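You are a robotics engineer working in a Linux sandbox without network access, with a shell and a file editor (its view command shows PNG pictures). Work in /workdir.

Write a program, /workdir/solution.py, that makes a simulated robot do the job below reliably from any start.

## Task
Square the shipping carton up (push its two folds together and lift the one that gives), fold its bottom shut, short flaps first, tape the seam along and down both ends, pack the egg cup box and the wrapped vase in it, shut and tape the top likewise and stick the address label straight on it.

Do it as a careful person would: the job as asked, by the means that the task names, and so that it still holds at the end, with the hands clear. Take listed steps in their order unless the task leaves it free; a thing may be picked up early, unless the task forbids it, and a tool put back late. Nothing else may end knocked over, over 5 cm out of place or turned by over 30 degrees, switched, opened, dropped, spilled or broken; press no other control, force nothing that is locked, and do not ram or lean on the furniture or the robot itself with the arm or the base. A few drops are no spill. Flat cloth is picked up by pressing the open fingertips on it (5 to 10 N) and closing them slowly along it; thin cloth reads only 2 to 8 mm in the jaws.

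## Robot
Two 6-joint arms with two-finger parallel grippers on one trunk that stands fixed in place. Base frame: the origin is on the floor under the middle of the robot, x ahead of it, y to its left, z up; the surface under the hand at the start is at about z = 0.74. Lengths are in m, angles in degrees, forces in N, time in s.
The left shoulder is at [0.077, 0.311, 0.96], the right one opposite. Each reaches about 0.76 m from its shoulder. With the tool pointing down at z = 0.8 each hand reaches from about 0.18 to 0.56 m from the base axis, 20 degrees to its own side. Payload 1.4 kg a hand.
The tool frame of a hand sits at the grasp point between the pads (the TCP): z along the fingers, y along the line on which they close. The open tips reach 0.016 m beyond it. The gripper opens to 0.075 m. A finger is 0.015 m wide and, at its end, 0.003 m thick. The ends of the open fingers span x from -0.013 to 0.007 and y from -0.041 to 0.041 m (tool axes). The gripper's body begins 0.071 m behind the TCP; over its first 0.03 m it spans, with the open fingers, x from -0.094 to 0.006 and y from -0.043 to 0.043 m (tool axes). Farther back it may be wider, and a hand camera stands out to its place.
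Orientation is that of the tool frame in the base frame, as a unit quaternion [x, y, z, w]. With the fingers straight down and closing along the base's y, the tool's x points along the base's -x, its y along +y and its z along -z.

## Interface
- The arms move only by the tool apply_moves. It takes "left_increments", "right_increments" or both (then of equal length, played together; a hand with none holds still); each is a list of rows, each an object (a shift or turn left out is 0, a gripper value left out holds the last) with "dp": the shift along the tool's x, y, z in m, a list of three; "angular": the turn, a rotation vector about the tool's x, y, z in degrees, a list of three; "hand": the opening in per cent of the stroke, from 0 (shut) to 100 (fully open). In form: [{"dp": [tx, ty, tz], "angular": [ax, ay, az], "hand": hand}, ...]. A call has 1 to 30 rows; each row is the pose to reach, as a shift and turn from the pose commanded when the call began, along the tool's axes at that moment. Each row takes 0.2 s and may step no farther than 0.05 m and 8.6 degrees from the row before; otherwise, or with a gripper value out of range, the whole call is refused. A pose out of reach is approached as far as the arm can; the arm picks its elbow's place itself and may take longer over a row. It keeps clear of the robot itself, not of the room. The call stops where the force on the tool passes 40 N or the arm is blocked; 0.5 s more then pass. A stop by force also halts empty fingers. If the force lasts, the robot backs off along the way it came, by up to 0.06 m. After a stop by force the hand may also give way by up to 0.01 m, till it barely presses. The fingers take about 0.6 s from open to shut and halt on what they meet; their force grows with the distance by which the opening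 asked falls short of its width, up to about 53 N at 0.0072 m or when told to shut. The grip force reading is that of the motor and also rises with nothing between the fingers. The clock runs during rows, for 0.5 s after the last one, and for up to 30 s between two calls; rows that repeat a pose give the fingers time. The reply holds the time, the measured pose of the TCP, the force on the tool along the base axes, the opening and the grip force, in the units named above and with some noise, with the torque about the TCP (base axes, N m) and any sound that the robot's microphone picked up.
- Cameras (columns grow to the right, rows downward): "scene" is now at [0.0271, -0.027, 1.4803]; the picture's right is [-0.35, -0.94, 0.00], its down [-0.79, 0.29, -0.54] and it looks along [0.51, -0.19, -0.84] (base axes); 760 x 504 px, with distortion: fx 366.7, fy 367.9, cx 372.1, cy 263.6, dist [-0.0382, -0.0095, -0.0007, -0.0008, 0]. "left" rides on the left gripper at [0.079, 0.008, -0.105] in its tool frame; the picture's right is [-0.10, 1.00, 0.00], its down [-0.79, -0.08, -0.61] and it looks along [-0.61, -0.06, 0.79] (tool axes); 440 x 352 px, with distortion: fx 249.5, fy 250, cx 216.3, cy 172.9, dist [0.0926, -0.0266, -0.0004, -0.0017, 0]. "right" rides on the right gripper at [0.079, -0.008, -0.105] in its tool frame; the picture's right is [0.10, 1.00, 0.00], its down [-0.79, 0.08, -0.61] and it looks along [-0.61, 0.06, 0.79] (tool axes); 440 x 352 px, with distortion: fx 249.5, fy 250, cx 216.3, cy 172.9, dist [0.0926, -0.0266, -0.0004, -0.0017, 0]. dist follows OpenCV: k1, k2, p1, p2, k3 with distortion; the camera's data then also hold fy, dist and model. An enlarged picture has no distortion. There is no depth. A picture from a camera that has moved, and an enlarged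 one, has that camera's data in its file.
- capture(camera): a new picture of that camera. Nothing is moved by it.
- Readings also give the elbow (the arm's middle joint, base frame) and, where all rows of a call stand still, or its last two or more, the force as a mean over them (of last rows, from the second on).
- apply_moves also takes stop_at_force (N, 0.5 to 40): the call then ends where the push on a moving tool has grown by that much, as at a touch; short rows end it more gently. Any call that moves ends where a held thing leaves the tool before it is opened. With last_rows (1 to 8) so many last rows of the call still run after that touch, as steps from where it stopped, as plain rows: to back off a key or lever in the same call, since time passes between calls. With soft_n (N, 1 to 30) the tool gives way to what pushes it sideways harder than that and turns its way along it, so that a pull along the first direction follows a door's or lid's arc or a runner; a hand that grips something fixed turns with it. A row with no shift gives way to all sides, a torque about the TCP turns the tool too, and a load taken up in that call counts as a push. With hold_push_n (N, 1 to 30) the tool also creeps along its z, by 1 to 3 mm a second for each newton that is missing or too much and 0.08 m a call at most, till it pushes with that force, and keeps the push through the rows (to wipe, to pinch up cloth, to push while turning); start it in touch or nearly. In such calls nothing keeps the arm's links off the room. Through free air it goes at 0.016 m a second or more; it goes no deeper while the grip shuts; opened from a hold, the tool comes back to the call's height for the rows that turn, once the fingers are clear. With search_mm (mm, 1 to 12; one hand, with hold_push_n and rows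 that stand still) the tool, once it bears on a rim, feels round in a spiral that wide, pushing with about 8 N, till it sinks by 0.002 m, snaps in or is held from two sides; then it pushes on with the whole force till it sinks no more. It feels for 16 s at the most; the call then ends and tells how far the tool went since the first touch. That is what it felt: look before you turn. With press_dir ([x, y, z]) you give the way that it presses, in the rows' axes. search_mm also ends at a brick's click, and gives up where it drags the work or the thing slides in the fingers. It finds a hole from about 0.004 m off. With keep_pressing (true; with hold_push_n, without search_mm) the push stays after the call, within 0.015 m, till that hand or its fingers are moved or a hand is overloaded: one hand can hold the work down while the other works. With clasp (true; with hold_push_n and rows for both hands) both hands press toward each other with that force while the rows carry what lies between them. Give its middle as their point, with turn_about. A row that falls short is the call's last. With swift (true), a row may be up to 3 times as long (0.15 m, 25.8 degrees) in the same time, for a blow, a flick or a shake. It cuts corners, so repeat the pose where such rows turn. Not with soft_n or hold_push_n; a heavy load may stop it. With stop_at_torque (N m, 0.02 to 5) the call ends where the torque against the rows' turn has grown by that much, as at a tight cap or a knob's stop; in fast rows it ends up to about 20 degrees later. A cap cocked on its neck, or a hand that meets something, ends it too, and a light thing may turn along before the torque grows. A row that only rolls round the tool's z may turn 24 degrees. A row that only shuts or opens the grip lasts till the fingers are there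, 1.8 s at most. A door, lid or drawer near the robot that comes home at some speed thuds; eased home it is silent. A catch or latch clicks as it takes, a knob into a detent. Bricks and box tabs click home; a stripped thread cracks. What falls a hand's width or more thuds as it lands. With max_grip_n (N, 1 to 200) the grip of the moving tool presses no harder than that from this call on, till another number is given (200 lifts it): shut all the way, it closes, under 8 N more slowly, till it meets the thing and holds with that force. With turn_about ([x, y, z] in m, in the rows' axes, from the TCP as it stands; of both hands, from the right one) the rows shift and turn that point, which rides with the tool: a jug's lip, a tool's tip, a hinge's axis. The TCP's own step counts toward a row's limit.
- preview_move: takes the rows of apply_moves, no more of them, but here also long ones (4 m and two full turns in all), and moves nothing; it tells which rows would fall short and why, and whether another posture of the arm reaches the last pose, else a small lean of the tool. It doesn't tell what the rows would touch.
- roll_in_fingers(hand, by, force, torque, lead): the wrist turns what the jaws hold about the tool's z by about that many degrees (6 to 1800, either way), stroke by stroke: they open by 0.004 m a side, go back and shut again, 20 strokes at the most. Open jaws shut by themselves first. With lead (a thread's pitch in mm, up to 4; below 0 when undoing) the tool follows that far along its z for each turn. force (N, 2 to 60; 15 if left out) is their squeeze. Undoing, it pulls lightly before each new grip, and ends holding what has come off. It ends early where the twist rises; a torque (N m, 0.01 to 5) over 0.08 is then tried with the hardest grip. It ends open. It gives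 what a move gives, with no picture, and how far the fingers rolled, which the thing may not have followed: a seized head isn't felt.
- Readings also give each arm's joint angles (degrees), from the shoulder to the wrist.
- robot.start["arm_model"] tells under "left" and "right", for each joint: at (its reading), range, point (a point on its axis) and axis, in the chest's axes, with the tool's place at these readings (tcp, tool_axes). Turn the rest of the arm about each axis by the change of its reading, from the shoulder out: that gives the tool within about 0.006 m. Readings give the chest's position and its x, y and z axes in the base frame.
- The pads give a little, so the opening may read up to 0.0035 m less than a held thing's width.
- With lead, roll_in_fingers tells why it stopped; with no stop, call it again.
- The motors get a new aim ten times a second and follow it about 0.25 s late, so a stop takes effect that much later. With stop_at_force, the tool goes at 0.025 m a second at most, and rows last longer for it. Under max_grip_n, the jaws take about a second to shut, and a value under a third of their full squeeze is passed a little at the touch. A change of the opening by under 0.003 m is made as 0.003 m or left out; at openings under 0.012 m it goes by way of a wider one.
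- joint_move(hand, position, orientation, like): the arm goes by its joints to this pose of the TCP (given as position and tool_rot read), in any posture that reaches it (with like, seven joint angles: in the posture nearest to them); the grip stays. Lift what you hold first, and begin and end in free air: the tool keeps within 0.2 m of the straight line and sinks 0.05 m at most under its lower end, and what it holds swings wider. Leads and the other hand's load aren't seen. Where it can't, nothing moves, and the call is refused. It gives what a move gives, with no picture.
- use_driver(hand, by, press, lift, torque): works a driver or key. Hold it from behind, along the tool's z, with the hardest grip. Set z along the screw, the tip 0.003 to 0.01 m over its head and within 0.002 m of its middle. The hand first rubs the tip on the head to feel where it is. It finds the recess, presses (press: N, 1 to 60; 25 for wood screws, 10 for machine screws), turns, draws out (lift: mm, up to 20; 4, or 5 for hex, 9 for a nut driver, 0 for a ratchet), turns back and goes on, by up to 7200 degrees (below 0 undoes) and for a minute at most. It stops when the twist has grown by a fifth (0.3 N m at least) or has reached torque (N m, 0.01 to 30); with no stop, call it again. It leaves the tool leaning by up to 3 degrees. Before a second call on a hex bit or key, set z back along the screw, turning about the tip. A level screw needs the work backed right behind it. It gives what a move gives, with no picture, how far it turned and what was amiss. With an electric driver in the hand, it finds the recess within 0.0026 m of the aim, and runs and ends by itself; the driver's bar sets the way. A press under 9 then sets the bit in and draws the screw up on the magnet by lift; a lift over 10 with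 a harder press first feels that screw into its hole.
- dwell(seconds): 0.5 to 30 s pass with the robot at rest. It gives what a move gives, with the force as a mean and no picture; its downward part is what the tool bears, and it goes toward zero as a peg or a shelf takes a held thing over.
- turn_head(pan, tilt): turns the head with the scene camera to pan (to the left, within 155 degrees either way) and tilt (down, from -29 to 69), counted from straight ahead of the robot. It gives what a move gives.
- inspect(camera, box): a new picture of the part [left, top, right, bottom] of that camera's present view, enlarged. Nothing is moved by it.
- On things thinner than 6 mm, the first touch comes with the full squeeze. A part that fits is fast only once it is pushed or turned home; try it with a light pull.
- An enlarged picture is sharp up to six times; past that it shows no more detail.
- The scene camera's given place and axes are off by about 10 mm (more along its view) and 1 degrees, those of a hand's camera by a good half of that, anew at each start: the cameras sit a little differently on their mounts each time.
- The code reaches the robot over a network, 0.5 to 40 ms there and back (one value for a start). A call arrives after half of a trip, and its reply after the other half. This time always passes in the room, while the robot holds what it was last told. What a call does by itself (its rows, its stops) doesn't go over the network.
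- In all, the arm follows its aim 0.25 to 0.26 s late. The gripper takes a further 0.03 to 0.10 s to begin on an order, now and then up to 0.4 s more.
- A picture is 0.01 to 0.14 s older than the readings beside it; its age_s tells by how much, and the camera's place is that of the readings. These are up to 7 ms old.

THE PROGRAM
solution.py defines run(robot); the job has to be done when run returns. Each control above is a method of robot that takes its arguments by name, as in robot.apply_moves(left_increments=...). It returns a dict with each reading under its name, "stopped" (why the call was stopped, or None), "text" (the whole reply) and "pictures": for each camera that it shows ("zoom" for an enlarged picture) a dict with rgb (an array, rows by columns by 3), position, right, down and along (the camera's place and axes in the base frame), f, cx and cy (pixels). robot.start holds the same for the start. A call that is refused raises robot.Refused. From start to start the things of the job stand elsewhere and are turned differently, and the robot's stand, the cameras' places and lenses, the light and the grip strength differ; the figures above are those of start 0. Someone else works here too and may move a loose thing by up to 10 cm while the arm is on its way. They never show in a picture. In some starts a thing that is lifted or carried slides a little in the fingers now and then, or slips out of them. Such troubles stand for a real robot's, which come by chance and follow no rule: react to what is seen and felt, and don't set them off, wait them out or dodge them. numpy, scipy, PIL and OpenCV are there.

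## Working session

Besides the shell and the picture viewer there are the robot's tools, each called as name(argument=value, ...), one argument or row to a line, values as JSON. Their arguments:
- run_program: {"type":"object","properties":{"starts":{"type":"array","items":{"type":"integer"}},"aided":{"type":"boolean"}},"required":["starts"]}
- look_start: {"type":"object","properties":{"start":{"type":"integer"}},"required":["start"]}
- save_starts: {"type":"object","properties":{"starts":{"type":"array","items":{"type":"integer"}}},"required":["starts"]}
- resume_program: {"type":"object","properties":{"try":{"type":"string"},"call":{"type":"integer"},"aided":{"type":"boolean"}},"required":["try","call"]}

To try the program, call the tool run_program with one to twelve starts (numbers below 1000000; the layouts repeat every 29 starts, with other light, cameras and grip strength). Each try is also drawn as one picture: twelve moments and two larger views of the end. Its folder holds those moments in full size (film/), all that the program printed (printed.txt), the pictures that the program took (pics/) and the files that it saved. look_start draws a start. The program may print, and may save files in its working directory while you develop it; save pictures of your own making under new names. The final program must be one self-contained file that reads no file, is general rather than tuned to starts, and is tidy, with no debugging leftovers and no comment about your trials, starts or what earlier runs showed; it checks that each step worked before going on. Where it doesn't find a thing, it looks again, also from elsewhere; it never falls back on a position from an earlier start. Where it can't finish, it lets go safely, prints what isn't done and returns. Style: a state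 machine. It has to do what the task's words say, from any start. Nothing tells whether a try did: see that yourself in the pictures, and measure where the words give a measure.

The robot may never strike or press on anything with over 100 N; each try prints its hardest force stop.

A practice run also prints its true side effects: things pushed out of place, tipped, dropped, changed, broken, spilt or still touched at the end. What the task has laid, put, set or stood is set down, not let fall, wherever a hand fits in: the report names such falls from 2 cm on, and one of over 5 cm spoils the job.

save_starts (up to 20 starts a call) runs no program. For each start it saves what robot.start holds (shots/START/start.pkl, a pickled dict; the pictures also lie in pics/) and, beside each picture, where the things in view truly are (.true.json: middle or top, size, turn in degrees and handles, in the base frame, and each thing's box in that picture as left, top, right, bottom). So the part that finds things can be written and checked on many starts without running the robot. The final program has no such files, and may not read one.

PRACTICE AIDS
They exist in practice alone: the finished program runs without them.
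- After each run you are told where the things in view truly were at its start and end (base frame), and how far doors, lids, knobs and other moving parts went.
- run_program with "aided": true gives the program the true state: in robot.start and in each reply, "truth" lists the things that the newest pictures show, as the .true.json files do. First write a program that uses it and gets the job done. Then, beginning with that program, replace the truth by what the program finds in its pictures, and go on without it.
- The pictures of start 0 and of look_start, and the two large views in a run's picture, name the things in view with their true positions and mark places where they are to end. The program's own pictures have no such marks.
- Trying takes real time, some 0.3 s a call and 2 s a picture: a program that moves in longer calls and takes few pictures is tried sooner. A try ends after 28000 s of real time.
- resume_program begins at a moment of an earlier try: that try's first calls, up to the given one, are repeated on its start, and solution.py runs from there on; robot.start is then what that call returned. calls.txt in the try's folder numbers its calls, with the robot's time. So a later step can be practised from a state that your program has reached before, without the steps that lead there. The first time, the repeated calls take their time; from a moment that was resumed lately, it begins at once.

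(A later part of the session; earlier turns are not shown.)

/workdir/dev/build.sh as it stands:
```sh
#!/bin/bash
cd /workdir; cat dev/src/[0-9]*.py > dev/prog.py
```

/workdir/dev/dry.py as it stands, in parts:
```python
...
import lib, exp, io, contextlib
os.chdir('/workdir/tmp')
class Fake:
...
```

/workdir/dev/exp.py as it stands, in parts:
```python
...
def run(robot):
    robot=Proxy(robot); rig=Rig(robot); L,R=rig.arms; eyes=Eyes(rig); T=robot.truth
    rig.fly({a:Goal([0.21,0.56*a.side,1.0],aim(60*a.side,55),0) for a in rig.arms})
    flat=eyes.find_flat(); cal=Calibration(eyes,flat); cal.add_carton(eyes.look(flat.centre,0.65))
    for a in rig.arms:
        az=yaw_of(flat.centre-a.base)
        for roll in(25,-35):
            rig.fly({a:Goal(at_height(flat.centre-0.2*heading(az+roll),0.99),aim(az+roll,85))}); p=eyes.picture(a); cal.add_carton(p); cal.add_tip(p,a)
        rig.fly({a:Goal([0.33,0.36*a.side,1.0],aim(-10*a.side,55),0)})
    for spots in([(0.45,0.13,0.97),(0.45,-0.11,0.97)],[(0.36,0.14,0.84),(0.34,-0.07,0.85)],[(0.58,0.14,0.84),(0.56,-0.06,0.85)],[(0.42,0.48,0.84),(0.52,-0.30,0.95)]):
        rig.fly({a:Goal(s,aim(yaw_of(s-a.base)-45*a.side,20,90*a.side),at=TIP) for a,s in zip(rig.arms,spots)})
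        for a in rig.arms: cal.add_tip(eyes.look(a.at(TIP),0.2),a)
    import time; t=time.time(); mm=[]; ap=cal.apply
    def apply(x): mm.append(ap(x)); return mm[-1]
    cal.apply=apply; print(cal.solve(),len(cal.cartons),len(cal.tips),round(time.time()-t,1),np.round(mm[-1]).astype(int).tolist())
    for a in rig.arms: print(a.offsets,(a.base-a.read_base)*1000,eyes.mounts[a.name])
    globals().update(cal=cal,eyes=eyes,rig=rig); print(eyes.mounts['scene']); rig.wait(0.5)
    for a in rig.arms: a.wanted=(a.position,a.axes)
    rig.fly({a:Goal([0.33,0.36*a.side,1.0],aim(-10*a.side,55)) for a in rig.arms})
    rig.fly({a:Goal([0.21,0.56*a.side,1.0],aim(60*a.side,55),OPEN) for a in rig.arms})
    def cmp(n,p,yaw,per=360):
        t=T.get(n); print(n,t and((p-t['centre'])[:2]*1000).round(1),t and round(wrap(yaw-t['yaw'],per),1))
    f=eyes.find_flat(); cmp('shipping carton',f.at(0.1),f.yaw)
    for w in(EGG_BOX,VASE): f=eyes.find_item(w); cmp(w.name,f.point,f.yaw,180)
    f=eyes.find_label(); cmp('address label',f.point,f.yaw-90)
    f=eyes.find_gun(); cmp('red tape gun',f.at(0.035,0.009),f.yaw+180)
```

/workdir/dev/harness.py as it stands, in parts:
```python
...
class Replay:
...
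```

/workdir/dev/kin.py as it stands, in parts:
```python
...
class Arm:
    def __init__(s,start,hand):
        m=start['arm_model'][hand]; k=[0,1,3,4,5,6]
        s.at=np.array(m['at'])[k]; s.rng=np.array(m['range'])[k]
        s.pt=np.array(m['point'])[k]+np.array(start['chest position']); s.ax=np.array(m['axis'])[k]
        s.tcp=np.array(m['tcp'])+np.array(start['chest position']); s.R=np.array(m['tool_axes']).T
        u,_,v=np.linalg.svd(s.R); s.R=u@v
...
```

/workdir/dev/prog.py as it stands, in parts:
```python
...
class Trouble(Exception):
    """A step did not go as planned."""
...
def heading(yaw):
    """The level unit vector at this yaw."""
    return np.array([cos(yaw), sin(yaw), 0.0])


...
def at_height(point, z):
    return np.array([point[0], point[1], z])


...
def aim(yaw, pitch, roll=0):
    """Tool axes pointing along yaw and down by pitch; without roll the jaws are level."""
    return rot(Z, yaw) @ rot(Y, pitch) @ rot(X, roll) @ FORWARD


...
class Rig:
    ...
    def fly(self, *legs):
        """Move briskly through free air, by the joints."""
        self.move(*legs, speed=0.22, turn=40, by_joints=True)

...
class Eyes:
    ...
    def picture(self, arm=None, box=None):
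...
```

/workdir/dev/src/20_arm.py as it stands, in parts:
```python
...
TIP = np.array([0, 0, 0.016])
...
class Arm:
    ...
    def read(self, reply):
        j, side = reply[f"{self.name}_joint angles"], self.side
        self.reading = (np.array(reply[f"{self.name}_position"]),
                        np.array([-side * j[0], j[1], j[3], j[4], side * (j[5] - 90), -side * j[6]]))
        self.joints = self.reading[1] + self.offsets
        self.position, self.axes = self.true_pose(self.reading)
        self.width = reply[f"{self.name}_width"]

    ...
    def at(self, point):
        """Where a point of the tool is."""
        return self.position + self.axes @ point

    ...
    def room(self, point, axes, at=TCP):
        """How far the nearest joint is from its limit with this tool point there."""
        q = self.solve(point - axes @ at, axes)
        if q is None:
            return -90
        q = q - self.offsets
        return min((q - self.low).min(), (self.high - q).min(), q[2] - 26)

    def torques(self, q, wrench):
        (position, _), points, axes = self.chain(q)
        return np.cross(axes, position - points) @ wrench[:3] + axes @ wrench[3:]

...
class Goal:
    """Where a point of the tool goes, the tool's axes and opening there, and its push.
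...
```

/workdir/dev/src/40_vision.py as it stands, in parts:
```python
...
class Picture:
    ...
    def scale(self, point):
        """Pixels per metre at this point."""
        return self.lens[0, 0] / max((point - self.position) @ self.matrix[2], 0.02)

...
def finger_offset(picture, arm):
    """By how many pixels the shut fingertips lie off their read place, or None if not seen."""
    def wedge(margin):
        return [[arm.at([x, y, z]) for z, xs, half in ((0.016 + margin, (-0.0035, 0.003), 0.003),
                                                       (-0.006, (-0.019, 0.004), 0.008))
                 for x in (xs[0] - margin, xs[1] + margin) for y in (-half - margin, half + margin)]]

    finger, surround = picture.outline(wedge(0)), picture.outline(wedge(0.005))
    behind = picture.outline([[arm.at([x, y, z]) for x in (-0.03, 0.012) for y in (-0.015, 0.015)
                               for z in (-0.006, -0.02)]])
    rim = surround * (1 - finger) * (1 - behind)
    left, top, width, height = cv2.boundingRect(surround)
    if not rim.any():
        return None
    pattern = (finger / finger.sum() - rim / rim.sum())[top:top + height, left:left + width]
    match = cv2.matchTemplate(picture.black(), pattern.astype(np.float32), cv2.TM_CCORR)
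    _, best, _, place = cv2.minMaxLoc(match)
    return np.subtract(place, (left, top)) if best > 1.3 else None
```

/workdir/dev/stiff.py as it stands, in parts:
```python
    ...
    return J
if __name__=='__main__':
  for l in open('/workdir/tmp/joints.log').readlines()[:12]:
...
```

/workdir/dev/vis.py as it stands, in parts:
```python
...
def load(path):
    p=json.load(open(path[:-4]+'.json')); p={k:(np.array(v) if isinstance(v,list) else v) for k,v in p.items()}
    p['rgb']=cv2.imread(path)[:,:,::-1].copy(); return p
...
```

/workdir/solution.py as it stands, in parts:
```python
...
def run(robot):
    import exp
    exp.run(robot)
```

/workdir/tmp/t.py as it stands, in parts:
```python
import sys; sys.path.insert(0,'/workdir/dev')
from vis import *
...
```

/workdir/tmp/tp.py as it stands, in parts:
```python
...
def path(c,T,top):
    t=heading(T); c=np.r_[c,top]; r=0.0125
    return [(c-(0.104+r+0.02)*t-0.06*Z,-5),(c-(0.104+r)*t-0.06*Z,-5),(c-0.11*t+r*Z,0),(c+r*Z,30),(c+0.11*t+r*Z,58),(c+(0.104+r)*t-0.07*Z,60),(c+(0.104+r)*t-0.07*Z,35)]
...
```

```bash
cd /workdir; cat dev/steps2.py dev/steps3.py; sed -n 150,243p dev/lib.py
```

```text
from steps1 import *
def swing_box(b,to,yaw_to,h=0.119):
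    L,R=b.L,b.R; c,ex,ey,top,yaw=pose(b); to=np.r_[to,TABLE]
    def side(t,gap=0,f=0,dz=0):
        y=yaw+(yaw_to-yaw)*t; n=heading(y+90)
        return {k:Goal(c+(to-c)*t+(h+dz)*Z+k.sg*(0.0765+gap)*n,aim(y-58*k.sg,40),0,push=-k.sg*f*n,at=TIP) for k in(L,R)}
    L.bias*=0; R.bias*=0
    b.move(side(0,0.05,0,0.1),swing=True,speed=0.22,turn=40); b.move(side(0,0.025)); b.settle(L,R)
    b.move(side(0),side(0,0,3),speed=0.04)
    b.track(*[side(t,0,3) for t in(0.33,0.66,1,1)],speed=0.06,turn=20,bearing=True)
    b.move(side(1),side(1,0.025),speed=0.05); b.mem['expect']=(*to[:2],yaw_to,top)
def flip(b,f=9.5,g=12,h0=0.106):
    L,R=b.L,b.R; c,ex,ey,top,yaw=pose(b); h1=0.181-h0
    def on(z,a,gap=0,f=0):
        out=clasp(c+z*Z,yaw,50,g,gap,f,b)
        for k,G in out.items(): G.R=frame(G.R[:,2],x=cos(325-a)*ex+sin(325-a)*Z)
        return out
    def rep(t):
        b.snap(t,c+0.1*Z,0.55); print(t,*[((k.at(TIP)-k.aimed(TIP))*1000).round() for k in(L,R)],L.force,R.force,(np.array(b.truth['shipping carton inside']['top'])-(L.at(TIP)+R.at(TIP))/2).round(3),round(np.linalg.norm(L.at(TIP)-R.at(TIP)),4))
    L.bias*=0; R.bias*=0
    b.move(on(h0+0.02,0,0.025),swing=True,turn=40); b.move(on(h0,0,0.015)); b.settle(L,R); b.move(on(h0,0),on(h0,0,0,f),speed=0.04); rep('clasp')
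    b.move(on(0.13,0,0,f),on(0.155,30,0,f),speed=0.06,turn=25); rep('30')
    b.move(on(0.155,90,0,f),speed=0.06,turn=25); rep('90')
    b.move(on(0.15,150,0,f),speed=0.06,turn=25); rep('150')
    b.move(on(0.125,180,0,f),on(h1+0.015,180,0,f),speed=0.06,turn=25); rep('180')
    b.move(on(h1-0.002,180,0,f),on(h1,180),on(h1,180,0.02),speed=0.04); L.bias*=0; R.bias*=0
    b.move(on(h1+0.03,175,0.04),on(0.2,120,0.05)); park(b,L,R); rep('up'); b.mem['expect']=(*c[:2],yaw,0.85)
def pack(b,name,side,lean=11,lam=0):
    L=b.L; c,ex,ey,top,yaw=pose(b); t=b.truth[name]; p=np.array(t['centre']); wide=t['size'][1]; high=t['size'][2]
    a=(t['yaw']+90-20)%180-90+20; M=aim(a,90-lam); up=0.008; p=p+0.015*heading(a)
    L.bias*=0; b.fly(L,p+0.1*Z,M,100); b.go(L,p+0.05*Z); b.settle(L); b.go(L,p+up*Z,speed=0.08); b.settle(L); b.jaws(L,0,max_grip_n=20); b.show(L)
    L.weight=1; b.go(L,p+0.08*Z); b.fly(L,[0.38,0.38,0.98],aim(yaw,90-lam)); M=rot(ex,side*lean)@aim(yaw,90-lam)
    q=c+(0.004+0.088*sin(lam))*ex+side*(0.064-wide/2-0.008)*ey+(0.009+high/2+up+0.005)*Z; z=M[:,2]
    b.fly(L,q+0.195*Z-side*0.022*ey,M); b.settle(L); b.snap('over',c+0.15*Z,0.45); b.hsnap('over','left')
    b.track({L:Goal(q+0.14*Z-side*0.012*ey)},{L:Goal(q+0.08*Z-side*0.004*ey)},speed=0.08); b.settle(L); b.show(L); b.snap('in',c+0.1*Z,0.45)
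    b.go(L,q+0.02*Z,speed=0.04); b.settle(L); b.go(L,q,speed=0.03); b.show(L); b.snap('low',c+0.1*Z,0.45); print(b.tr(name))
    L.weight=0; b.jaws(L,(L.width+0.012)/0.075*100,max_grip_n=200); b.go(L,q+0.06*Z-side*0.006*ey,speed=0.06); b.go(L,q+0.19*Z-side*0.02*ey,speed=0.1); park(b,L)
    b.snap('packed',c+0.1*Z,0.45); print(b.tr(name),pose(b)[0],pose(b)[4],b.angles())
def gun_back(b,dbg=False):
    R=b.R; p,M=b.mem['gun_home']; R.bias*=0; v=unit(M[:,2]*[1,1,0])
    b.fly(R,[0.45,-0.3,1.08],gun_pose(30,0)); b.fly(R,p+0.14*Z-0.07*v,M); b.settle(R); b.go(R,p+0.085*Z-0.04*v,speed=0.06); b.settle(R)
    b.go(R,p+0.062*Z-0.04*v,speed=0.03); b.show(R); R.weight=0; R.bias*=0; b.go(R,push=1*Z); b.jaws(R,0,max_grip_n=6); b.show(R)
    b.go(R,p+0.03*Z-0.015*v,push=0.5*Z,speed=0.03); b.show(R); b.go(R,p,speed=0.03); b.show(R); leave_handle(b,v); park(b,R)
    b.snap('home',p,0.5); print(b.tr('red tape gun'))
def leave_handle(b,v):
    R=b.R; p=R.aimed(lower(0.04))
    b.move(*[{R:Goal(p+0.002*Z,grip=w/0.075*100,at=lower(w))} for w in(0.045,0.055,0.065,0.075)],speed=0.03,max_grip_n=200)
    b.go(R,R.wp-0.025*v+0.008*Z,speed=0.08); b.go(R,R.wp-0.04*v+0.07*Z); b.go(R,R.wp-0.1*v+0.1*Z)
def tape(b):
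    L,R=b.L,b.R; b.mem['box']=c,ex,ey,top,yaw=pose(b); R.bias*=0
    b.snap('gun',[0.55,-0.4,0.75],0.5); fetch_gun(b); b.fly(R,[0.5,-0.25,1.05],gun_pose(40,0)); b.settle(R); b.snap('gun',R.p+0.04*Y-0.1*Z,0.5)
    if not getattr(b,'dry',0): b.mem['roller'],b.mem['u']=roller_in_hand(b)[:2]; assert b.mem['u'][2]<0.1
    print(b.mem['roller'],b.mem['u'])
    hold(b,-0.05,aim(yaw,50),60); b.save('gun')
    rep=taping_report(b); quiet=lambda t:None
    tape_start(b,quiet); rep('half'); tape_end(b,quiet); rep('held'); tape_down(b,quiet); rep('down'); cut(b,rep); gun_back(b)
    b.snap('taped',c+0.05*Z,0.4)
def lower(w): return np.array([0,-w/2,0.016])
def handle_grasp(o,u,v,at,g,lam):
    "where the lower fingertip goes under the handle, and the tool's axes"
    M=frame(cos(lam)*(v*sin(g)-Z*cos(g))+sin(lam)*u,x=-u); p=o+at*u+(0.016+0.014*sin(g))*v
    p[2]=TABLE+0.013-0.014*cos(g)+0.008*abs(sin(lam))
    return p,M
def take_handle(b,p,M,v,force):
    R=b.R; wide=lower(0.075); R.bias*=0
    b.fly(R,p-0.07*v+0.085*Z,M,100,at=wide); b.go(R,p-0.03*v+0.02*Z,at=wide,speed=0.1); b.settle(R)
    b.track(*[{R:Goal(p-d*v+z*Z,at=wide)} for d,z in((0.022,0.004),(0.01,0.001),(0,0))],speed=0.04,tries=2,tol=0.003); b.show(R)
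    b.move(*[{R:Goal(p,grip=w/0.075*100,at=lower(w),push=-3*Z)} for w in(0.066,0.057,0.048,0.042)],speed=0.02); b.show(R)
    b.jaws(R,0,max_grip_n=force); b.show(R)
def best_grasp(b,leans,most):
    R=b.R; o,u,v=gun_frame(b)
    for g in leans:
        for lam in sorted(range(-most,most+1,10),key=abs):
            p,M=handle_grasp(o,u,v,0.095,g,lam); q=R.ik(p-M@lower(0.075),M)
            if q is not None and q[2]>30 and R.margin(p-M@lower(0.075),M)>5: print('grasp',g,lam); return p,M,v
def nudge_gun(b,by=0.05):
    R=b.R; p,M,v=best_grasp(b,range(42,73,3),20); d=unit((R.base-p)*[1,1,0]); take_handle(b,p,M,v,5)
    b.go(R,R.wp+by*d,rot(Z,-10)@M,speed=0.05,push=1.3*d); b.show(R); b.go(R); leave_handle(b,v)
    b.snap('nudged',p,0.4); print(b.tr('red tape gun'))
    if getattr(b,'dry',0): b.truth['red tape gun']['centre']=list(np.array(b.truth['red tape gun']['centre'])+by*d)
def fetch_gun(b):
    R=b.R
    for i in range(3):
        found=best_grasp(b,[42],0)
        if found: break
        nudge_gun(b)
    p,M,v=found; take_handle(b,p,M,v,200); p=R.wp.copy(); b.mem['gun_home']=(p,M)
    b.snap('tight',p,0.45); print(roller_in_hand(b)[:2])
    R.weight=3.7; R.com=np.array([0.085,-0.018,0.005])
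    b.go(R,p+0.07*Z-0.025*v,speed=0.06); b.show(R); b.snap('tight',p,0.45); print(roller_in_hand(b)[:2])
    b.go(R,p+0.15*Z-0.07*v,speed=0.08); b.show(R)
from steps2 import *
def tape_start(b,rep,depth=0.05):
    L,R=b.L,b.R; c,ex,ey,top,yaw=b.mem['box']; at,where=taper(b); W=0.1155
    b.move({R:at(0.155,0.04)},swing=True,speed=0.15); b.settle(R); b.track({R:at(0.145,-depth)},speed=0.08); b.settle(R)
    b.move({R:at(W,-depth)},{R:at(W,-depth,0,4)},speed=0.03); wall=where()[0][0]
    b.track({R:at(wall,-depth,0,4.5)},bearing=True); rep('wall'); wall=where()[0][0]
    for z in np.r_[np.linspace(-depth,-0.012,4)[1:],np.arange(-0.007,0.04,0.005)]:
        b.track({R:at(wall,z,0,4.5)},speed=0.03,bearing=True); rep('up')
        if where()[0][0]<wall-0.008: break
    else: raise RuntimeError('no edge')
    s,z,_=where()[0]; s=min(s,wall-0.028); z=max(z,0.0125)
    b.move({R:at(s,z)},{R:at(s-0.003,z,0,0,3)},{R:at(s-0.008,z,0,0,7)},speed=0.03); rep('over')
    b.track(*[{R:at(k,z,0,0,7)} for k in np.linspace(s-0.008,0.015,4)[1:]],speed=0.04,bearing=True); rep('half')
def tape_down(b,rep,al=55,depth=0.068):
    L,R=b.L,b.R; c,ex,ey,top,yaw=b.mem['box']; at,where=taper(b)
    s,z0,_=where()[0]; z=z0
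    b.move({R:at(s,z0,al,0,4)})
    while z>z0-0.009 and s>-0.16:
        s-=0.006; b.track({R:at(s,z0,al,0,4)},speed=0.03,bearing=True); z=where()[0][1]
    s=where()[0][0]; rep('drop')
    b.move({R:at(s-0.003,z0-0.02,al,0,2)},{R:at(s-0.003,z0-0.03,al,-1,1)},speed=0.03); rep('below')
    b.move({R:at(s-0.003,z0-0.033,al,-4.5)},speed=0.03); rep('turned'); s,z,_=where()[0]
    if z>z0-0.02: print('climbed'); return
    for k in np.linspace(z,z0-0.0125-depth,5)[1:]: b.track({R:at(s,k,al+3,-5)},speed=0.03,bearing=True); rep('down')
    b.mem['end']=where()[0]
def label_frame(b):
    t=b.truth['address label']; a=heading(t['yaw']+90); return np.array(t['centre']),a,np.cross(Z,a),t['yaw']+90
def take_label(b,pitch=45,roll=90,deep=0.014):
    R=b.R; o,a,n,yaw=label_frame(b); M=aim(yaw,pitch,roll); H=o-0.019*a; R.bias*=0
    low=lambda w:np.array([0,-w/2*np.sign(roll),0.016-deep]); edge=lambda th:H-0.038*(cos(th)*a-sin(th)*Z); w=0.042
    b.fly(R,edge(0)+0.09*Z,M,w/0.075*100,at=low(w)); b.go(R,edge(0)-0.015*a+0.02*Z,at=low(w)); b.settle(R)
    b.track({R:Goal(edge(0)-0.012*a-0.004*Z,at=low(w))},{R:Goal(edge(0)-0.004*Z,at=low(w))},speed=0.04); b.settle(R,tol=0.002)
    b.track(*[{R:Goal(edge(pitch*k),at=low(w))} for k in(0.33,0.66,0.9)],speed=0.03)
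    b.move(*[{R:Goal(edge(pitch*0.9),grip=k/0.075*100,at=low(k))} for k in(0.03,0.02,0.01,0)],speed=0.02,max_grip_n=20); b.jaws(R,0); b.jaws(R,0)
    b.snap('pinched',o+0.03*Z,0.25); b.show(R)
    F=o+0.057*a; hinge=np.array([0,0,0.016-deep+0.038])
    b.move(*[{R:Goal(F-0.076*(cos(t)*a-sin(t)*Z),at=hinge)} for t in(15,30,45)],speed=0.04); b.go(R,R.wp+0.06*Z,speed=0.08)
    b.snap('peeled',o+0.06*Z,0.25); print(b.tr('address label')); b.mem['hinge']=hinge; b.mem['roll']=roll
def stick_label(b,pitch=35):
    L,R=b.L,b.R; c,ex,ey,top,yaw=pose(b); hinge=b.mem['hinge']; M=aim(yaw,pitch,b.mem['roll']); T=c-0.02*ey; T[2]=top+0.001; F=T+0.057*ex
    def rep(t): b.snap(t,T+0.03*Z,0.3); print(t,b.tr('address label'))
    arc=lambda t,dz=0:Goal(F-0.076*(cos(t)*ex-sin(t)*Z)+dz*Z,M,at=hinge); print(T,yaw)
    b.move({R:arc(pitch+10,0.06)},swing=True,speed=0.15); b.track({R:arc(pitch+10,0.012)},speed=0.06); b.settle(R,tol=0.002); rep('over'); b.save('over')
    b.track({R:arc(pitch+10)},{R:arc(30)},speed=0.03); rep('30')
    b.track({R:arc(15)},{R:arc(2)},speed=0.03); rep('flat')
    ML=aim(yaw-55,55); P=T+0.035*ex
    b.fly(L,P+0.06*Z+0.02*ey,ML,0,at=TIP); b.go(L,P+0.02*Z,at=TIP); b.settle(L); b.go(L,P,at=TIP,speed=0.04); b.go(L,P,at=TIP,push=-6*Z); rep('pressed')
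    b.move(*[{R:Goal(R.aimed(np.array([0,0,0.016])),grip=k/0.075*100,at=np.array([0,-k/2*np.sign(b.mem['roll']),0.016]))} for k in(0.008,0.016,0.024)],speed=0.03,max_grip_n=200); rep('open')
    b.go(R,R.wp-0.035*ex+0.005*Z,speed=0.03); rep('out'); b.go(R,R.wp-0.02*ex+0.08*Z); park(b,R)
    for s in(0,-0.04):
        b.go(L,P+0.015*Z,at=TIP); P=T+s*ex; b.go(L,P+0.03*Z,at=TIP); b.settle(L); b.go(L,P,at=TIP,speed=0.04); b.go(L,P,at=TIP,push=-6*Z); rep('pressed')
    b.go(L,P+0.05*Z,at=TIP); park(b,L); rep('done')
def pop(b,pitchL=50,leans=(18,0),forces=(12,16,20),lift=0.025):
    L,R=b.L,b.R; A,ex,ey,th0,yaw=tube(b); A=A-0.002*ex; C=A+0.344*ex+0.0087*Z
    EDGE=np.array([0,0.003,0.016]); FACE=np.array([0,0.005,0.009])
    ML=frame(cos(pitchL)*ex-sin(pitchL)*Z,x=-ey); MR=lambda lean:rot(ey,lean)@aim(yaw+90,78,0)
    L.bias*=0; R.bias*=0
    b.move({L:Goal(A-0.03*ex+0.06*Z,ML,0,at=EDGE),R:Goal(C+0.025*ex+0.06*Z,MR(leans[0]),0,at=FACE)},swing=True,speed=0.22,turn=40)
    b.move({L:Goal(A-0.012*ex+0.015*Z,at=EDGE),R:Goal(C+0.015*ex+0.015*Z,at=FACE)}); b.settle(L,R)
    b.move({L:Goal(A-0.011*ex,at=EDGE),R:Goal(C+0.012*ex+0.001*Z,at=FACE)},speed=0.03); b.go(L,at=EDGE,push=-8*Z); b.settle(R,tol=0.0015); b.show(L,R)
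    A=A-0.008*ex; C=C-0.008*ex+0.001*Z
    def both(f,dz,lean):
        d=unit(C+dz*Z-A); return {L:Goal(A-0.003*ex,ML,push=0.85*f*d*[1,1,0]-8*Z,at=EDGE),R:Goal(C+dz*Z,MR(lean),push=-f*d,at=FACE)}
    def rep(t):
        b.look(A+0.17*ex,0.5); d=R.at(FACE)-L.at(EDGE); print(t,'th',tube(b)[3],'gap %.1f up %.1f'%(np.linalg.norm(d)*1000,d[2]*1000),'L',((L.at(EDGE)-A)*1000).round(),'lean',np.degrees(np.arcsin(-R.R[:,2]@ex)).round(),R.force[1],L.force[1]); return np.linalg.norm(d)
    b.track({R:Goal(C,at=FACE)},speed=0.03); rep('touch'); b.move(both(5,0,leans[0])); rep('5N'); b.move(both(6,lift,leans[0]),speed=0.04); g0=rep('lifted')
    for k,f in enumerate(forces):
        for lean in np.linspace(*leans,4)[::1-2*(k%2)]:
            ok=b.move(both(f,lift,lean),turn=12)
            if rep(f'{f}N {lean:.0f}')<g0-0.008-0.0009*(f-6) or not ok: b.snap('pop',A+0.17*ex,0.5); print(tube(b)[3]); return
    b.snap('nopop',A+0.17*ex,0.5); print(tube(b)[3])
                    rows[h].append((np.clip(qc,lo,h.hi-1),g.grip))
                h.wp,h.wR,h.wrench=p1,R1,w1
        return s.send(rows,**opt)
    def send(s,rows,**opt):
        hands=list(rows); prev={h:h.ik(h.cp,h.cR) for h in hands}; poses={h:[] for h in hands}
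        for i in range(len(rows[hands[0]])):
            k=1
            for h in hands:
                (pa,Ra),(pb,Rb)=h.fk(prev[h]),h.fk(rows[h][i][0])
                k=max(k,int(np.ceil(max(np.linalg.norm(pb-pa)/0.046,angle(Ra,Rb)/8))))
            for h in hands:
                q,grip=rows[h][i]
                poses[h]+=[(*h.fk(prev[h]+(q-prev[h])*j/k),grip) for j in range(1,k+1)]; prev[h]=q
        for i in range(0,len(poses[hands[0]]),30):
            k={}
            for h in hands:
                inc=k[h.name+'_increments']=[]
                for p,R,grip in poses[h][i:i+30]:
                    inc.append({'dp':(h.cR.T@(p-h.cp)).tolist(),'angular':rotvec(h.cR.T@R).tolist()})
                    if grip is not None: inc[-1]['hand']=h.grip=float(grip)
            for h in hands: h.before=h.q
            r=s.call('apply_moves',**k,**opt)
            for h in hands: h.short=len(poses[h])-i<=6
            for h in hands: h.cp,h.cR=poses[h][i:i+30][-1][:2]
            if r['stopped']:
                print('STOP',r['stopped'])
                for h in hands: h.sync()
                return False
        return True
    def go(s,h,*a,speed=0.15,turn=35,swing=False,opt={},**k): return s.move({h:Goal(*a,**k)},speed=speed,turn=turn,swing=swing,**opt)
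    def fly(s,h,*a,**k): return s.go(h,*a,speed=0.22,turn=40,swing=True,**k)
    def jaws(s,h,g,**opt): return s.move({h:Goal(grip=g,push=None)},**opt)
    def settle(s,*hands,n=3,tol=0.003):
        for i in range(n):
            off=[h for h in hands if np.linalg.norm(h.wp-h.p)>tol or angle(h.wR,h.R)>1.5]
            if not off: break
            for h in off: h.observe()
            s.move({h:Goal(push=None) for h in off})
    def pic(s,cam): return s.call('capture',camera=cam)['pictures'][cam]
    def zoom(s,cam,P,size,ref):
        d=np.array(P)-ref['position']; z=d@ref['along']; H,W=ref['shape']
        u,v=ref['cx']+ref['f']*(d@ref['right'])/z,ref['cy']+ref['f']*(d@ref['down'])/z
        w=min(size*ref['f']/z,W); hh=w*H/W
        u=np.clip(u,w/2,W-w/2); v=np.clip(v,hh/2,H-hh/2)
        return s.call('inspect',camera=cam,box=[int(u-w/2),int(v-hh/2),int(u+w/2),int(v+hh/2)])['pictures']['zoom']
    def head(s,pan,tilt):
        s.call('turn_head',pan=pan,tilt=tilt); p=s.pic('scene'); s.ref={k:v for k,v in p.items() if k!='rgb'}; s.ref['shape']=p['rgb'].shape[:2]; return p
    def look(s,P,size=0.5): return s.zoom('scene',P,size,s.ref)
    def show(s,*hs,tag=''):
        for h in hs: print(f'[{s.n}]{tag} {h.name[0]}',np.round(h.p,3),'d',np.round((h.p-h.wp)*1000).astype(int),np.round(rotvec(h.R@h.wR.T)).astype(int),'F',h.force,'w',h.width)
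def _snap(s,name,P,size=0.5):
    import cv2
    p=s.look(P,size); cv2.imwrite(f's{s.n:03d}_{name}.png',p['rgb'][:,:,::-1]); return p
def _hsnap(s,name,cam):
    import cv2
    p=s.pic(cam); cv2.imwrite(f's{s.n:03d}_{name}.png',p['rgb'][::-1,::-1,::-1]); return p
def _tr(s,n):
    t=s.truth.get(n); return None if t is None else {k:t[k] for k in('centre','yaw','tilt','foot_top_z','handles','size') if k in t}
def _angles(s):
    return ' '.join(n.replace('shipping carton ','').replace(' flap','').replace('bottom','B').replace('top','T')+'=%d'%t['now'] for n,t in sorted(s.truth.items()) if 'now' in t and any(k in n for k in s.mem.get('watch',('bottom','left wall'))))
Bot.snap=_snap; Bot.hsnap=_hsnap; Bot.tr=_tr; Bot.angles=_angles

def steep(h,p,roll=0,az=None,most=90,room=12,at=TIP):
    "steepest tool pose with joint room at point p"
    p=np.array(p,float); d=p-h.base; a=np.degrees(np.arctan2(d[1],d[0])) if az is None else az
    for down in range(most,0,-3):
        R=aim(a,down,roll)
        if h.margin(p-R@at,R)>=room: return R
    raise RuntimeError('no pose')
def _hzoom(s,name,cam,P,size):
    import cv2
    p=s.pic(cam); ref={k:v for k,v in p.items() if k!='rgb'}; ref['shape']=p['rgb'].shape[:2]
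    p=s.zoom(cam,P,size,ref); cv2.imwrite(f's{s.n:03d}_{name}.png',p['rgb'][::-1,::-1,::-1]); return p
Bot.hzoom=_hzoom
def _track(s,*legs,gain=0.8,tol=0.005,tries=1,each=None,bearing=False,**k):
    "play the legs one call each, taking up what the joints trail"
    for leg in legs:
        for i in range(tries):
            for h in leg: h.observe(gain,bearing)
            if not s.move(leg,**k): return False
            if all(np.linalg.norm(h.at(g.at)-h.aimed(g.at))<tol for h,g in leg.items()): break
        if each: each()
    return True
Bot.track=_track
def _pushing(h):
    "force at the tip that explains the joints' lag"
    J=h.jac(h.q); r=h.R@TIP; Jt=J[:3]+np.cross(J[3:].T,r).T
    lag=h.ik(h.cp,h.cR)-h.q-h.offset(h.q,h.R,np.zeros(6))-FRICTION*h.way
    return np.linalg.lstsq(Jt.T/STIFF[:,None],lag,rcond=None)[0]
Hand.pushing=_pushing
def _preview(s,h,*poses):
    inc=[{'dp':(h.cR.T@(p-h.cp)).tolist(),'angular':rotvec(h.cR.T@R).tolist()} for p,R in poses]
    return s.r.preview_move(**{h.name+'_increments':inc})
Bot.preview=_preview
```

```bash
cd /workdir; cat > dev/caltest.py <<'EOF'
import sys,os; sys.path.insert(0,'/workdir/dev')
from harness import *
import prog, exp
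from prog import *
def go(folder):
    os.chdir('/workdir/tmp')
    try: exp.run(Replay('/workdir/runs/'+folder))
    except Exception as e: print('EXC',repr(e))
if __name__=='__main__':
    for f in sys.argv[1:]: print('==',f); go(f)
EOF
time python3 dev/caltest.py 091_start6 091_start9 091_start11
```

```text
== 091_start6
EXC FileNotFoundError(2, 'No such file or directory')
== 091_start9
EXC FileNotFoundError(2, 'No such file or directory')
== 091_start11
EXC FileNotFoundError(2, 'No such file or directory')
real	0m0.407s
user	0m0.463s
sys	0m0.064s
```

```bash
cd /workdir; ls runs | tail -8; ls runs/091_start6; ls runs/091_start6/* | head -40; cat solution.py
```

```text
089_start6
089_start9
090_start6
090_start9
091_start11
091_start26
091_start6
091_start9
calls.txt
film
film.png
pics
printed.txt
solution.py
runs/091_start6/calls.txt
runs/091_start6/film.png
runs/091_start6/printed.txt
runs/091_start6/solution.py

runs/091_start6/film:
00_0s.png
01_5s.png
02_5s.png
03_11s.png
04_17s.png
05_23s.png
06_23s.png
07_30s.png
08_37s.png
09_45s.png
10_45s.png
11_48s.png

runs/091_start6/pics:
000_left.json
000_left.png
000_right.json
000_right.png
000_scene.json
000_scene.png
004_zoom.json
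004_zoom.png
005_zoom.json
005_zoom.png
006_zoom.json
006_zoom.png
009_zoom.json
009_zoom.png
011_zoom.json
011_zoom.png
015_zoom.json
015_zoom.png
018_zoom.json
018_zoom.png
import sys
sys.path.insert(0,'/workdir/dev')
def run(robot):
    import exp
    exp.run(robot)
```

```bash
cd /workdir; ls runs/091_start11/pics | tr '\n' ' '; echo; head -12 runs/091_start11/calls.txt | cut -c1-200; cat runs/091_start11/pics/004_zoom.json; du -sh runs; ls -la runs/081_start0/*.state
```

```text
000_left.json 000_left.png 000_right.json 000_right.png 000_scene.json 000_scene.png 003_zoom.json 003_zoom.png 004_zoom.json 004_zoom.png 006_zoom.json 006_zoom.png 008_zoom.json 008_zoom.png 011_zoom.json 011_zoom.png 015_zoom.json 015_zoom.png 017_zoom.json 017_zoom.png 021_zoom.json 021_zoom.png 022_zoom.json 022_zoom.png 025_zoom.json 025_zoom.png 026_zoom.json 026_zoom.png 028_zoom.json 028_zoom.png 029_zoom.json 029_zoom.png 032_zoom.json 032_zoom.png 033_zoom.json 033_zoom.png 038_zoom.json 038_zoom.png 039_zoom.json 039_zoom.png 040_zoom.json 040_zoom.png 041_zoom.json 041_zoom.png 042_zoom.json 042_zoom.png 043_zoom.json 043_zoom.png 044_zoom.json 044_zoom.png 045_zoom.json 045_zoom.png 046_zoom.json 046_zoom.png 047_zoom.json 047_zoom.png 
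1 3.9 s apply_moves
2 5.0 s turn_head
3 5.0 s inspect
4 5.1 s inspect
5 5.2 s inspect
6 8.9 s apply_moves
7 8.9 s inspect
8 12.1 s apply_moves
9 12.1 s inspect
10 14.9 s apply_moves
11 19.3 s apply_moves
12 19.3 s inspect
{"position": [0.032, -0.0001, 1.4804], "right": [-0.0019, -1.0, 0.0], "down": [-0.8396, 0.0016, -0.5432], "along": [0.5432, -0.001, -0.8396], "f": 810.3, "cx": 426.9, "cy": 130.1, "age_s": 0.109}1.2G	runs
-rw-r--r-- 1 agent agent 8822 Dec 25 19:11 runs/081_start0/over.state
-rw-r--r-- 1 agent agent 8755 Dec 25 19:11 runs/081_start0/swung.state
```

```bash
cd /workdir; cat > dev/harness.py <<'EOF'
import pickle, json, numpy as np, cv2, os, glob
np.set_printoptions(precision=3,suppress=True,linewidth=170)
class Proxy:
    "counts calls, keeps the newest truth, records replies"
    def __init__(s,robot,n=0):
        s.r=robot; s.n=n; s.truth={}; s.start=robot.start; s.Refused=robot.Refused; s.replay=getattr(robot,'replay',0) is True
        s.log=open('log.state','wb') if not s.replay else None; s.take('start',robot.start)
    def take(s,name,r):
        for t in r.get('truth') or []: s.truth[t['name']]=t
        for line in r.get('text','').splitlines():
            if 'heard' in line and line.replace('rip','').strip(' ,')[-1]!=':': print('  ~',s.n,line[:120])
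        if s.log:
            k={a:b for a,b in r.items() if a not in('text','arm_model')}
            k['pictures']={c:dict(p,rgb=p['rgb'][::40,::40].copy(),shape=p['rgb'].shape) for c,p in (r.get('pictures') or {}).items()}
            pickle.dump((name,s.n,k),s.log); s.log.flush()
        s.last=r; return r
    def __getattr__(s,name):
        def f(**k):
            s.n+=1
            return s.take(name,getattr(s.r,name)(**k))
        return f
def replies(folder):
    f=open(folder+'/log.state','rb'); out=[]; files=sorted(glob.glob(folder+'/pics/*_zoom.png'),key=lambda n:int(os.path.basename(n).split('_')[0]))
    while True:
        try: name,n,r=pickle.load(f)
        except EOFError: return out
        for c,p in r['pictures'].items():
            if c=='zoom' and name!='start':
                while files:
                    fn=files.pop(0); im=cv2.imread(fn)[:,:,::-1]
                    if im.shape==p['shape'] and np.abs(im[::40,::40].astype(int)-p['rgb']).mean()<1: p['rgb']=np.ascontiguousarray(im); p['file']=fn; break
                else: return out
            else: p['rgb']=np.zeros(p['shape'],np.uint8)
        out.append((name,n,r))
class Replay:
    replay=True; Refused=KeyError
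    def __init__(s,folder): s.all=replies(folder); s.start=s.last=s.all.pop(0)[2]
    def __getattr__(s,name):
        def f(**k):
            if name!='inspect' and s.all[0][0]=='inspect': return dict(s.last,stopped=None)
            while s.all[0][0]!=name: s.last=s.all.pop(0)[2]
            r=s.all.pop(0)[2]
            if name!='inspect': s.last=r
            return r
        return f
EOF
python3 - <<'EOF'
import re
p='/workdir/dev/src/20_arm.py'; s=open(p).read()
s=s.replace('''    def torques(self, q, wrench):''','''    def first_in_reach(self, goals, room=5):
        for goal in goals:
            if self.room(goal.point, goal.axes, goal.at) >= room:
                return goal
        raise Trouble(f"the {self.name} hand cannot reach {np.round(goal.point, 2)}")

    def torques(self, q, wrench):''')
open(p,'w').write(s)
p='/workdir/dev/src/40_vision.py'; s=open(p).read()
s=s.replace('''    _, best, _, place = cv2.minMaxLoc(match)
''','''    near = cv2.circle(np.zeros(match.shape, np.uint8), (left, top),
                      int((0.02 if picture.arm else 0.05) * picture.scale(arm.at(TIP))), 1, -1)
    _, best, _, place = cv2.minMaxLoc(match, near)
''')
open(p,'w').write(s)
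p='/workdir/dev/exp.py'; s=open(p).read()
s=s.replace("rig.fly({a:Goal(at_height(flat.centre-0.2*heading(az+roll),0.99),aim(az+roll,85))})","rig.fly({a:a.first_in_reach(Goal(at_height(flat.centre-(0.2+k)*heading(az+roll),0.99),aim(az+roll,85-80*k)) for k in np.arange(0,0.3,0.03))})")
open(p,'w').write(s)
EOF
dev/build.sh
```

```text
(no output)
```

run_program(
  starts=[6,11,26],
  aided=true,
)

```text
start 6: the program ran to its end; ended at 48 s after 41 calls; force stops 0; side effects: none; picture: runs/092_start6/film.png
truly, at the start (base frame, m): egg cup box middle [0.386, 0.19, 0.763], turned 121.0 degrees; shipping carton inside top [0.483, 0.034, 0.813], turned -95.0 degrees; wrapped vase middle [0.583, 0.255, 0.762], turned 35.0 degrees; address label middle [0.345, -0.354, 0.815], turned -78.0 degrees; shipping carton back bottom flap middle [0.429, -0.102, 0.751], turned to 0.0 degrees (shut 90.0, open 0.0); shipping carton front bottom flap middle [0.442, 0.037, 0.742], turned to 0.0 degrees (shut 90.0, open 0.0); shipping carton back wall middle [0.518, -0.11, 0.751], turned to 178.0 degrees (shut 90.0, open 0.0); shipping carton left bottom flap middle [0.448, 0.067, 0.748], turned to 0.0 degrees (shut 90.0, open 0.0); label feeder middle [0.371, -0.349, 0.777], turned -78.0 degrees; shipping carton left wall middle [0.533, 0.059, 0.748], turned to 2.0 degrees (shut 90.0, open 0.0); shipping carton back top flap middle [0.606, -0.118, 0.751], turned to 0.0 degrees (shut 90.0, open 0.0); shipping carton front top flap middle [0.619, 0.021, 0.742], turned to 0.0 degrees (shut 90.0, open 0.0); shipping carton left top flap middle [0.618, 0.052, 0.748], turned to 0.0 degrees (shut 90.0, open 0.0)
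truly, at the end (base frame, m): egg cup box middle [0.386, 0.19, 0.763], turned 121.0 degrees; shipping carton inside top [0.483, 0.034, 0.813], turned -95.0 degrees; wrapped vase middle [0.583, 0.255, 0.762], turned 35.0 degrees; address label middle [0.345, -0.354, 0.815], turned -78.0 degrees; label feeder middle [0.371, -0.349, 0.777], turned -78.0 degrees
truly, parts that move: shipping carton back bottom flap turns from 90 (shut) to 0 (open) degrees: 0 at the start, 0 to 0 on the way, 0 at the end; shipping carton front bottom flap turns from 90 (shut) to 0 (open) degrees: 0 at the start, 0 to 0 on the way, 0 at the end; shipping carton back wall turns from 90 (shut) to 0 (open) degrees: 178 at the start, 178 to 178 on the way, 178 at the end; shipping carton left bottom flap turns from 90 (shut) to 0 (open) degrees: 0 at the start, 0 to 0 on the way, 0 at the end; shipping carton left wall turns from 90 (shut) to 0 (open) degrees: 2 at the start, 2 to 2 on the way, 2 at the end; shipping carton back top flap turns from 90 (shut) to 0 (open) degrees: 0 at the start, 0 to 0 on the way, 0 at the end; shipping carton front top flap turns from 90 (shut) to 0 (open) degrees: 0 at the start, 0 to 0 on the way, 0 at the end; shipping carton left top flap turns from 90 (shut) to 0 (open) degrees: 0 at the start, 0 to 0 on the way, 0 at the end
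True 5 10 1.5 [0, 0, -1, -1, 0, 0, 0, 1, 1, 0, 0, 1, 0, -1, -1, 0, -5, 2, -1, 0, 1, 0, 1, -1, -1, 0, 0, 0, 0, 0, 2, -1, 1, 0, 1, 0, -2, 1, 0, 0, 0, 0, 1, -1, 0, -1, 0, 0, 1, 0, -4, 1, 2, 0, 1, 0, 0, 0, 0, -1]
[-0.014  0.138  0.185  1.08   1.254  1.147] [ 4.824 -3.592  2.508] [ 0.006 -0.01   0.011  0.057 -0.116  0.174]
[-0.001  0.166  0.233 -3.178  0.476 -1.503] [-11.22   -2.894   3.717] [ 0.002 -0.002  0.008 -0.446 -0.314 -0.551]
[ 0.006  0.005 -0.006 -0.209  0.149  0.29 ]
shipping carton [-0.4 -0.1] 1.2
egg cup box [-0.7  0. ] 0.2
wrapped vase [1.4 3.3] 0.4
address label [ 2.4 -3.4] 0.0
red tape gun [2.3 2.3] 0.6

start 11: the program crashed; ended at 19 s after 12 calls; force stops 0; side effects: none; picture: runs/092_start11/film.png
truly, at the start (base frame, m): shipping carton middle [0.301, 0.059, 0.742], turned -13.0 degrees; egg cup box middle [0.359, 0.269, 0.763], turned 95.0 degrees; shipping carton inside top [0.29, 0.013, 0.813], turned -13.0 degrees; wrapped vase middle [0.599, 0.219, 0.762], turned -48.0 degrees; address label middle [0.368, -0.273, 0.815], turned -110.0 degrees; shipping carton left bottom flap middle [0.252, -0.016, 0.748], turned to 0.0 degrees (shut 90.0, open 0.0); shipping carton front bottom flap middle [0.28, -0.027, 0.742], turned to 0.0 degrees (shut 90.0, open 0.0); shipping carton left wall middle [0.271, 0.066, 0.748], turned to 2.0 degrees (shut 90.0, open 0.0); shipping carton back bottom flap middle [0.416, -0.059, 0.751], turned to 0.0 degrees (shut 90.0, open 0.0); shipping carton left top flap middle [0.291, 0.149, 0.748], turned to 0.0 degrees (shut 90.0, open 0.0); shipping carton back wall middle [0.437, 0.027, 0.751], turned to 178.0 degrees (shut 90.0, open 0.0); shipping carton front top flap middle [0.321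, 0.146, 0.742], turned to 0.0 degrees (shut 90.0, open 0.0); shipping carton back top flap middle [0.457, 0.113, 0.751], turned to 0.0 degrees (shut 90.0, open 0.0); label feeder middle [0.393, -0.282, 0.777], turned -110.0 degrees
truly, at the end (base frame, m): shipping carton middle [0.301, 0.059, 0.742], turned -13.0 degrees; egg cup box middle [0.359, 0.269, 0.763], turned 95.0 degrees; shipping carton inside top [0.29, 0.013, 0.813], turned -13.0 degrees; wrapped vase middle [0.599, 0.219, 0.762], turned -48.0 degrees; address label middle [0.368, -0.273, 0.815], turned -110.0 degrees; label feeder middle [0.393, -0.282, 0.777], turned -110.0 degrees; shipping carton front bottom flap middle [0.28, -0.027, 0.742], turned to 0.0 degrees (shut 90.0, open 0.0); shipping carton left bottom flap middle [0.252, -0.016, 0.748], turned to 0.0 degrees (shut 90.0, open 0.0); shipping carton back bottom flap middle [0.416, -0.059, 0.751], turned to 0.0 degrees (shut 90.0, open 0.0); shipping carton left wall middle [0.271, 0.066, 0.748], turned to 2.0 degrees (shut 90.0, open 0.0); shipping carton left top flap middle [0.291, 0.149, 0.748], turned to 0.0 degrees (shut 90.0, open 0.0); shipping carton back wall middle [0.437, 0.027, 0.751], turned to 178.0 degrees (shut 90.0, open 0.0); shipping carton front top flap middle [0.321, 0.146, 0.742], turned to 0.0 degrees (shut 90.0, open 0.0); shipping carton back top flap middle [0.457, 0.113, 0.751], turned to 0.0 degrees (shut 90.0, open 0.0); red tape gun middle [0.628, -0.342, 0.769], turned 63.0 degrees
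truly, parts that move: shipping carton left bottom flap turns from 90 (shut) to 0 (open) degrees: 0 at the start, 0 to 0 on the way, 0 at the end; shipping carton front bottom flap turns from 90 (shut) to 0 (open) degrees: 0 at the start, 0 to 0 on the way, 0 at the end; shipping carton left wall turns from 90 (shut) to 0 (open) degrees: 2 at the start, 2 to 2 on the way, 2 at the end; shipping carton back bottom flap turns from 90 (shut) to 0 (open) degrees: 0 at the start, 0 to 0 on the way, 0 at the end; shipping carton left top flap turns from 90 (shut) to 0 (open) degrees: 0 at the start, 0 to 0 on the way, 0 at the end; shipping carton back wall turns from 90 (shut) to 0 (open) degrees: 178 at the start, 178 to 178 on the way, 178 at the end; shipping carton front top flap turns from 90 (shut) to 0 (open) degrees: 0 at the start, 0 to 0 on the way, 0 at the end; shipping carton back top flap turns from 90 (shut) to 0 (open) degrees: 0 at the start, 0 to 0 on the way, 0 at the end
Traceback (most recent call last):
  File "solution.py", line 5, in run
    exp.run(robot)
    ~~~~~~~^^^^^^^
  File "/workdir/dev/exp.py", line 10, in run
    rig.fly({a:a.first_in_reach(Goal(at_height(flat.centre-(0.2+k)*heading(az+roll),0.99),aim(az+roll,85-80*k)) for k in np.arange(0,0.3,0.03))}); p=eyes.picture(a); cal.add_carton(p); cal.add_tip(p,a)
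               ~~~~~~~~~~~~~~~~^^^^^^^^^^^^^^^^^^^^^^^^^^^^^^^^^^^^^^^^^^^^^^^^^^^^^^^^^^^^^^^^^^^^^^^^^^^^^^^^^^^^^^^^^^^^^^^^^^^^^^^^^^^^^^^^
  File "/workdir/dev/prog.py", line 229, in first_in_reach
    raise Trouble(f"the {self.name} hand cannot reach {np.round(goal.point, 2)}")
prog.Trouble: the right hand cannot reach [-0.1  -0.08  0.99]

start 26: the program ran to its end; ended at 52 s after 40 calls; force stops 0; side effects: none; picture: runs/092_start26/film.png
truly, at the start (base frame, m): shipping carton middle [0.5, 0.148, 0.742], turned -67.0 degrees; egg cup box middle [0.506, 0.341, 0.763], turned 75.0 degrees; shipping carton inside top [0.457, 0.13, 0.813], turned -67.0 degrees; wrapped vase middle [0.688, 0.342, 0.762], turned -55.0 degrees; address label middle [0.489, -0.226, 0.815], turned -92.0 degrees; shipping carton left bottom flap middle [0.41, 0.143, 0.748], turned to 0.0 degrees (shut 90.0, open 0.0); shipping carton left wall middle [0.489, 0.176, 0.748], turned to 2.0 degrees (shut 90.0, open 0.0); shipping carton front bottom flap middle [0.419, 0.113, 0.742], turned to 0.0 degrees (shut 90.0, open 0.0); shipping carton back bottom flap middle [0.473, -0.016, 0.751], turned to 0.0 degrees (shut 90.0, open 0.0); shipping carton left top flap middle [0.567, 0.209, 0.748], turned to 0.0 degrees (shut 90.0, open 0.0); shipping carton right bottom flap middle [0.488, -0.042, 0.744], turned to -0.0 degrees (shut 90.0, open 0.0); shipping carton front top flap middle [0.582, 0.182, 0.742], turned to 0.0 degrees (shut 90.0, open 0.0); label feeder middle [0.515, -0.227, 0.777], turned -92.0 degrees; shipping carton back wall middle [0.555, 0.019, 0.751], turned to 178.0 degrees (shut 90.0, open 0.0); shipping carton back top flap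 middle [0.637, 0.054, 0.751], turned to 0.0 degrees (shut 90.0, open 0.0)
truly, at the end (base frame, m): shipping carton middle [0.5, 0.148, 0.742], turned -67.0 degrees; egg cup box middle [0.506, 0.341, 0.763], turned 75.0 degrees; shipping carton inside top [0.457, 0.13, 0.813], turned -67.0 degrees; wrapped vase middle [0.688, 0.342, 0.762], turned -55.0 degrees; address label middle [0.489, -0.226, 0.815], turned -92.0 degrees
truly, parts that move: shipping carton left bottom flap turns from 90 (shut) to 0 (open) degrees: 0 at the start, 0 to 0 on the way, 0 at the end; shipping carton left wall turns from 90 (shut) to 0 (open) degrees: 2 at the start, 2 to 2 on the way, 2 at the end; shipping carton front bottom flap turns from 90 (shut) to 0 (open) degrees: 0 at the start, 0 to 0 on the way, 0 at the end; shipping carton back bottom flap turns from 90 (shut) to 0 (open) degrees: 0 at the start, 0 to 0 on the way, 0 at the end; shipping carton left top flap turns from 90 (shut) to 0 (open) degrees: 0 at the start, 0 to 0 on the way, 0 at the end; shipping carton right bottom flap turns from 90 (shut) to 0 (open) degrees: -0 at the start, -0 to -0 on the way, -0 at the end; shipping carton front top flap turns from 90 (shut) to 0 (open) degrees: 0 at the start, 0 to 0 on the way, 0 at the end; shipping carton back wall turns from 90 (shut) to 0 (open) degrees: 178 at the start, 178 to 178 on the way, 178 at the end
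True 5 12 4.8 [0, 0, -1, 0, 0, 0, 0, 1, 3, 0, -1, 1, 1, -3, -2, 1, -4, 2, 0, 0, 1, 0, 1, -1, -2, 7, -6, 1, 5, -2, 0, -8, -1, -1, 2, -2, 0, 2, 2, 0, 0, -1, 0, 0, -1, 0, 1, 1, 1, 2, -1, 0, -1, -1, 0, 0, 3, -1, 0, 0, 0, 0, 0, -1]
[ 0.129  0.423  0.348  0.295 -1.869 -1.788] [3.016 9.405 4.202] [-0.002 -0.007  0.01  -1.087 -0.341 -0.004]
[-0.128  0.448  0.728  2.664  0.216  1.204] [15.742 -1.78  -0.299] [-0.002 -0.009 -0.002  0.228 -0.471 -0.613]
[ 0.007 -0.004  0.016 -0.526  0.773  0.967]
shipping carton [-1.9  1.1] 0.5
egg cup box [0.2 4.5] -0.1
wrapped vase [0.5 4. ] -0.9
address label [-2.9 -2.1] 0.1
red tape gun [-3.5  0.1] 0.3
```

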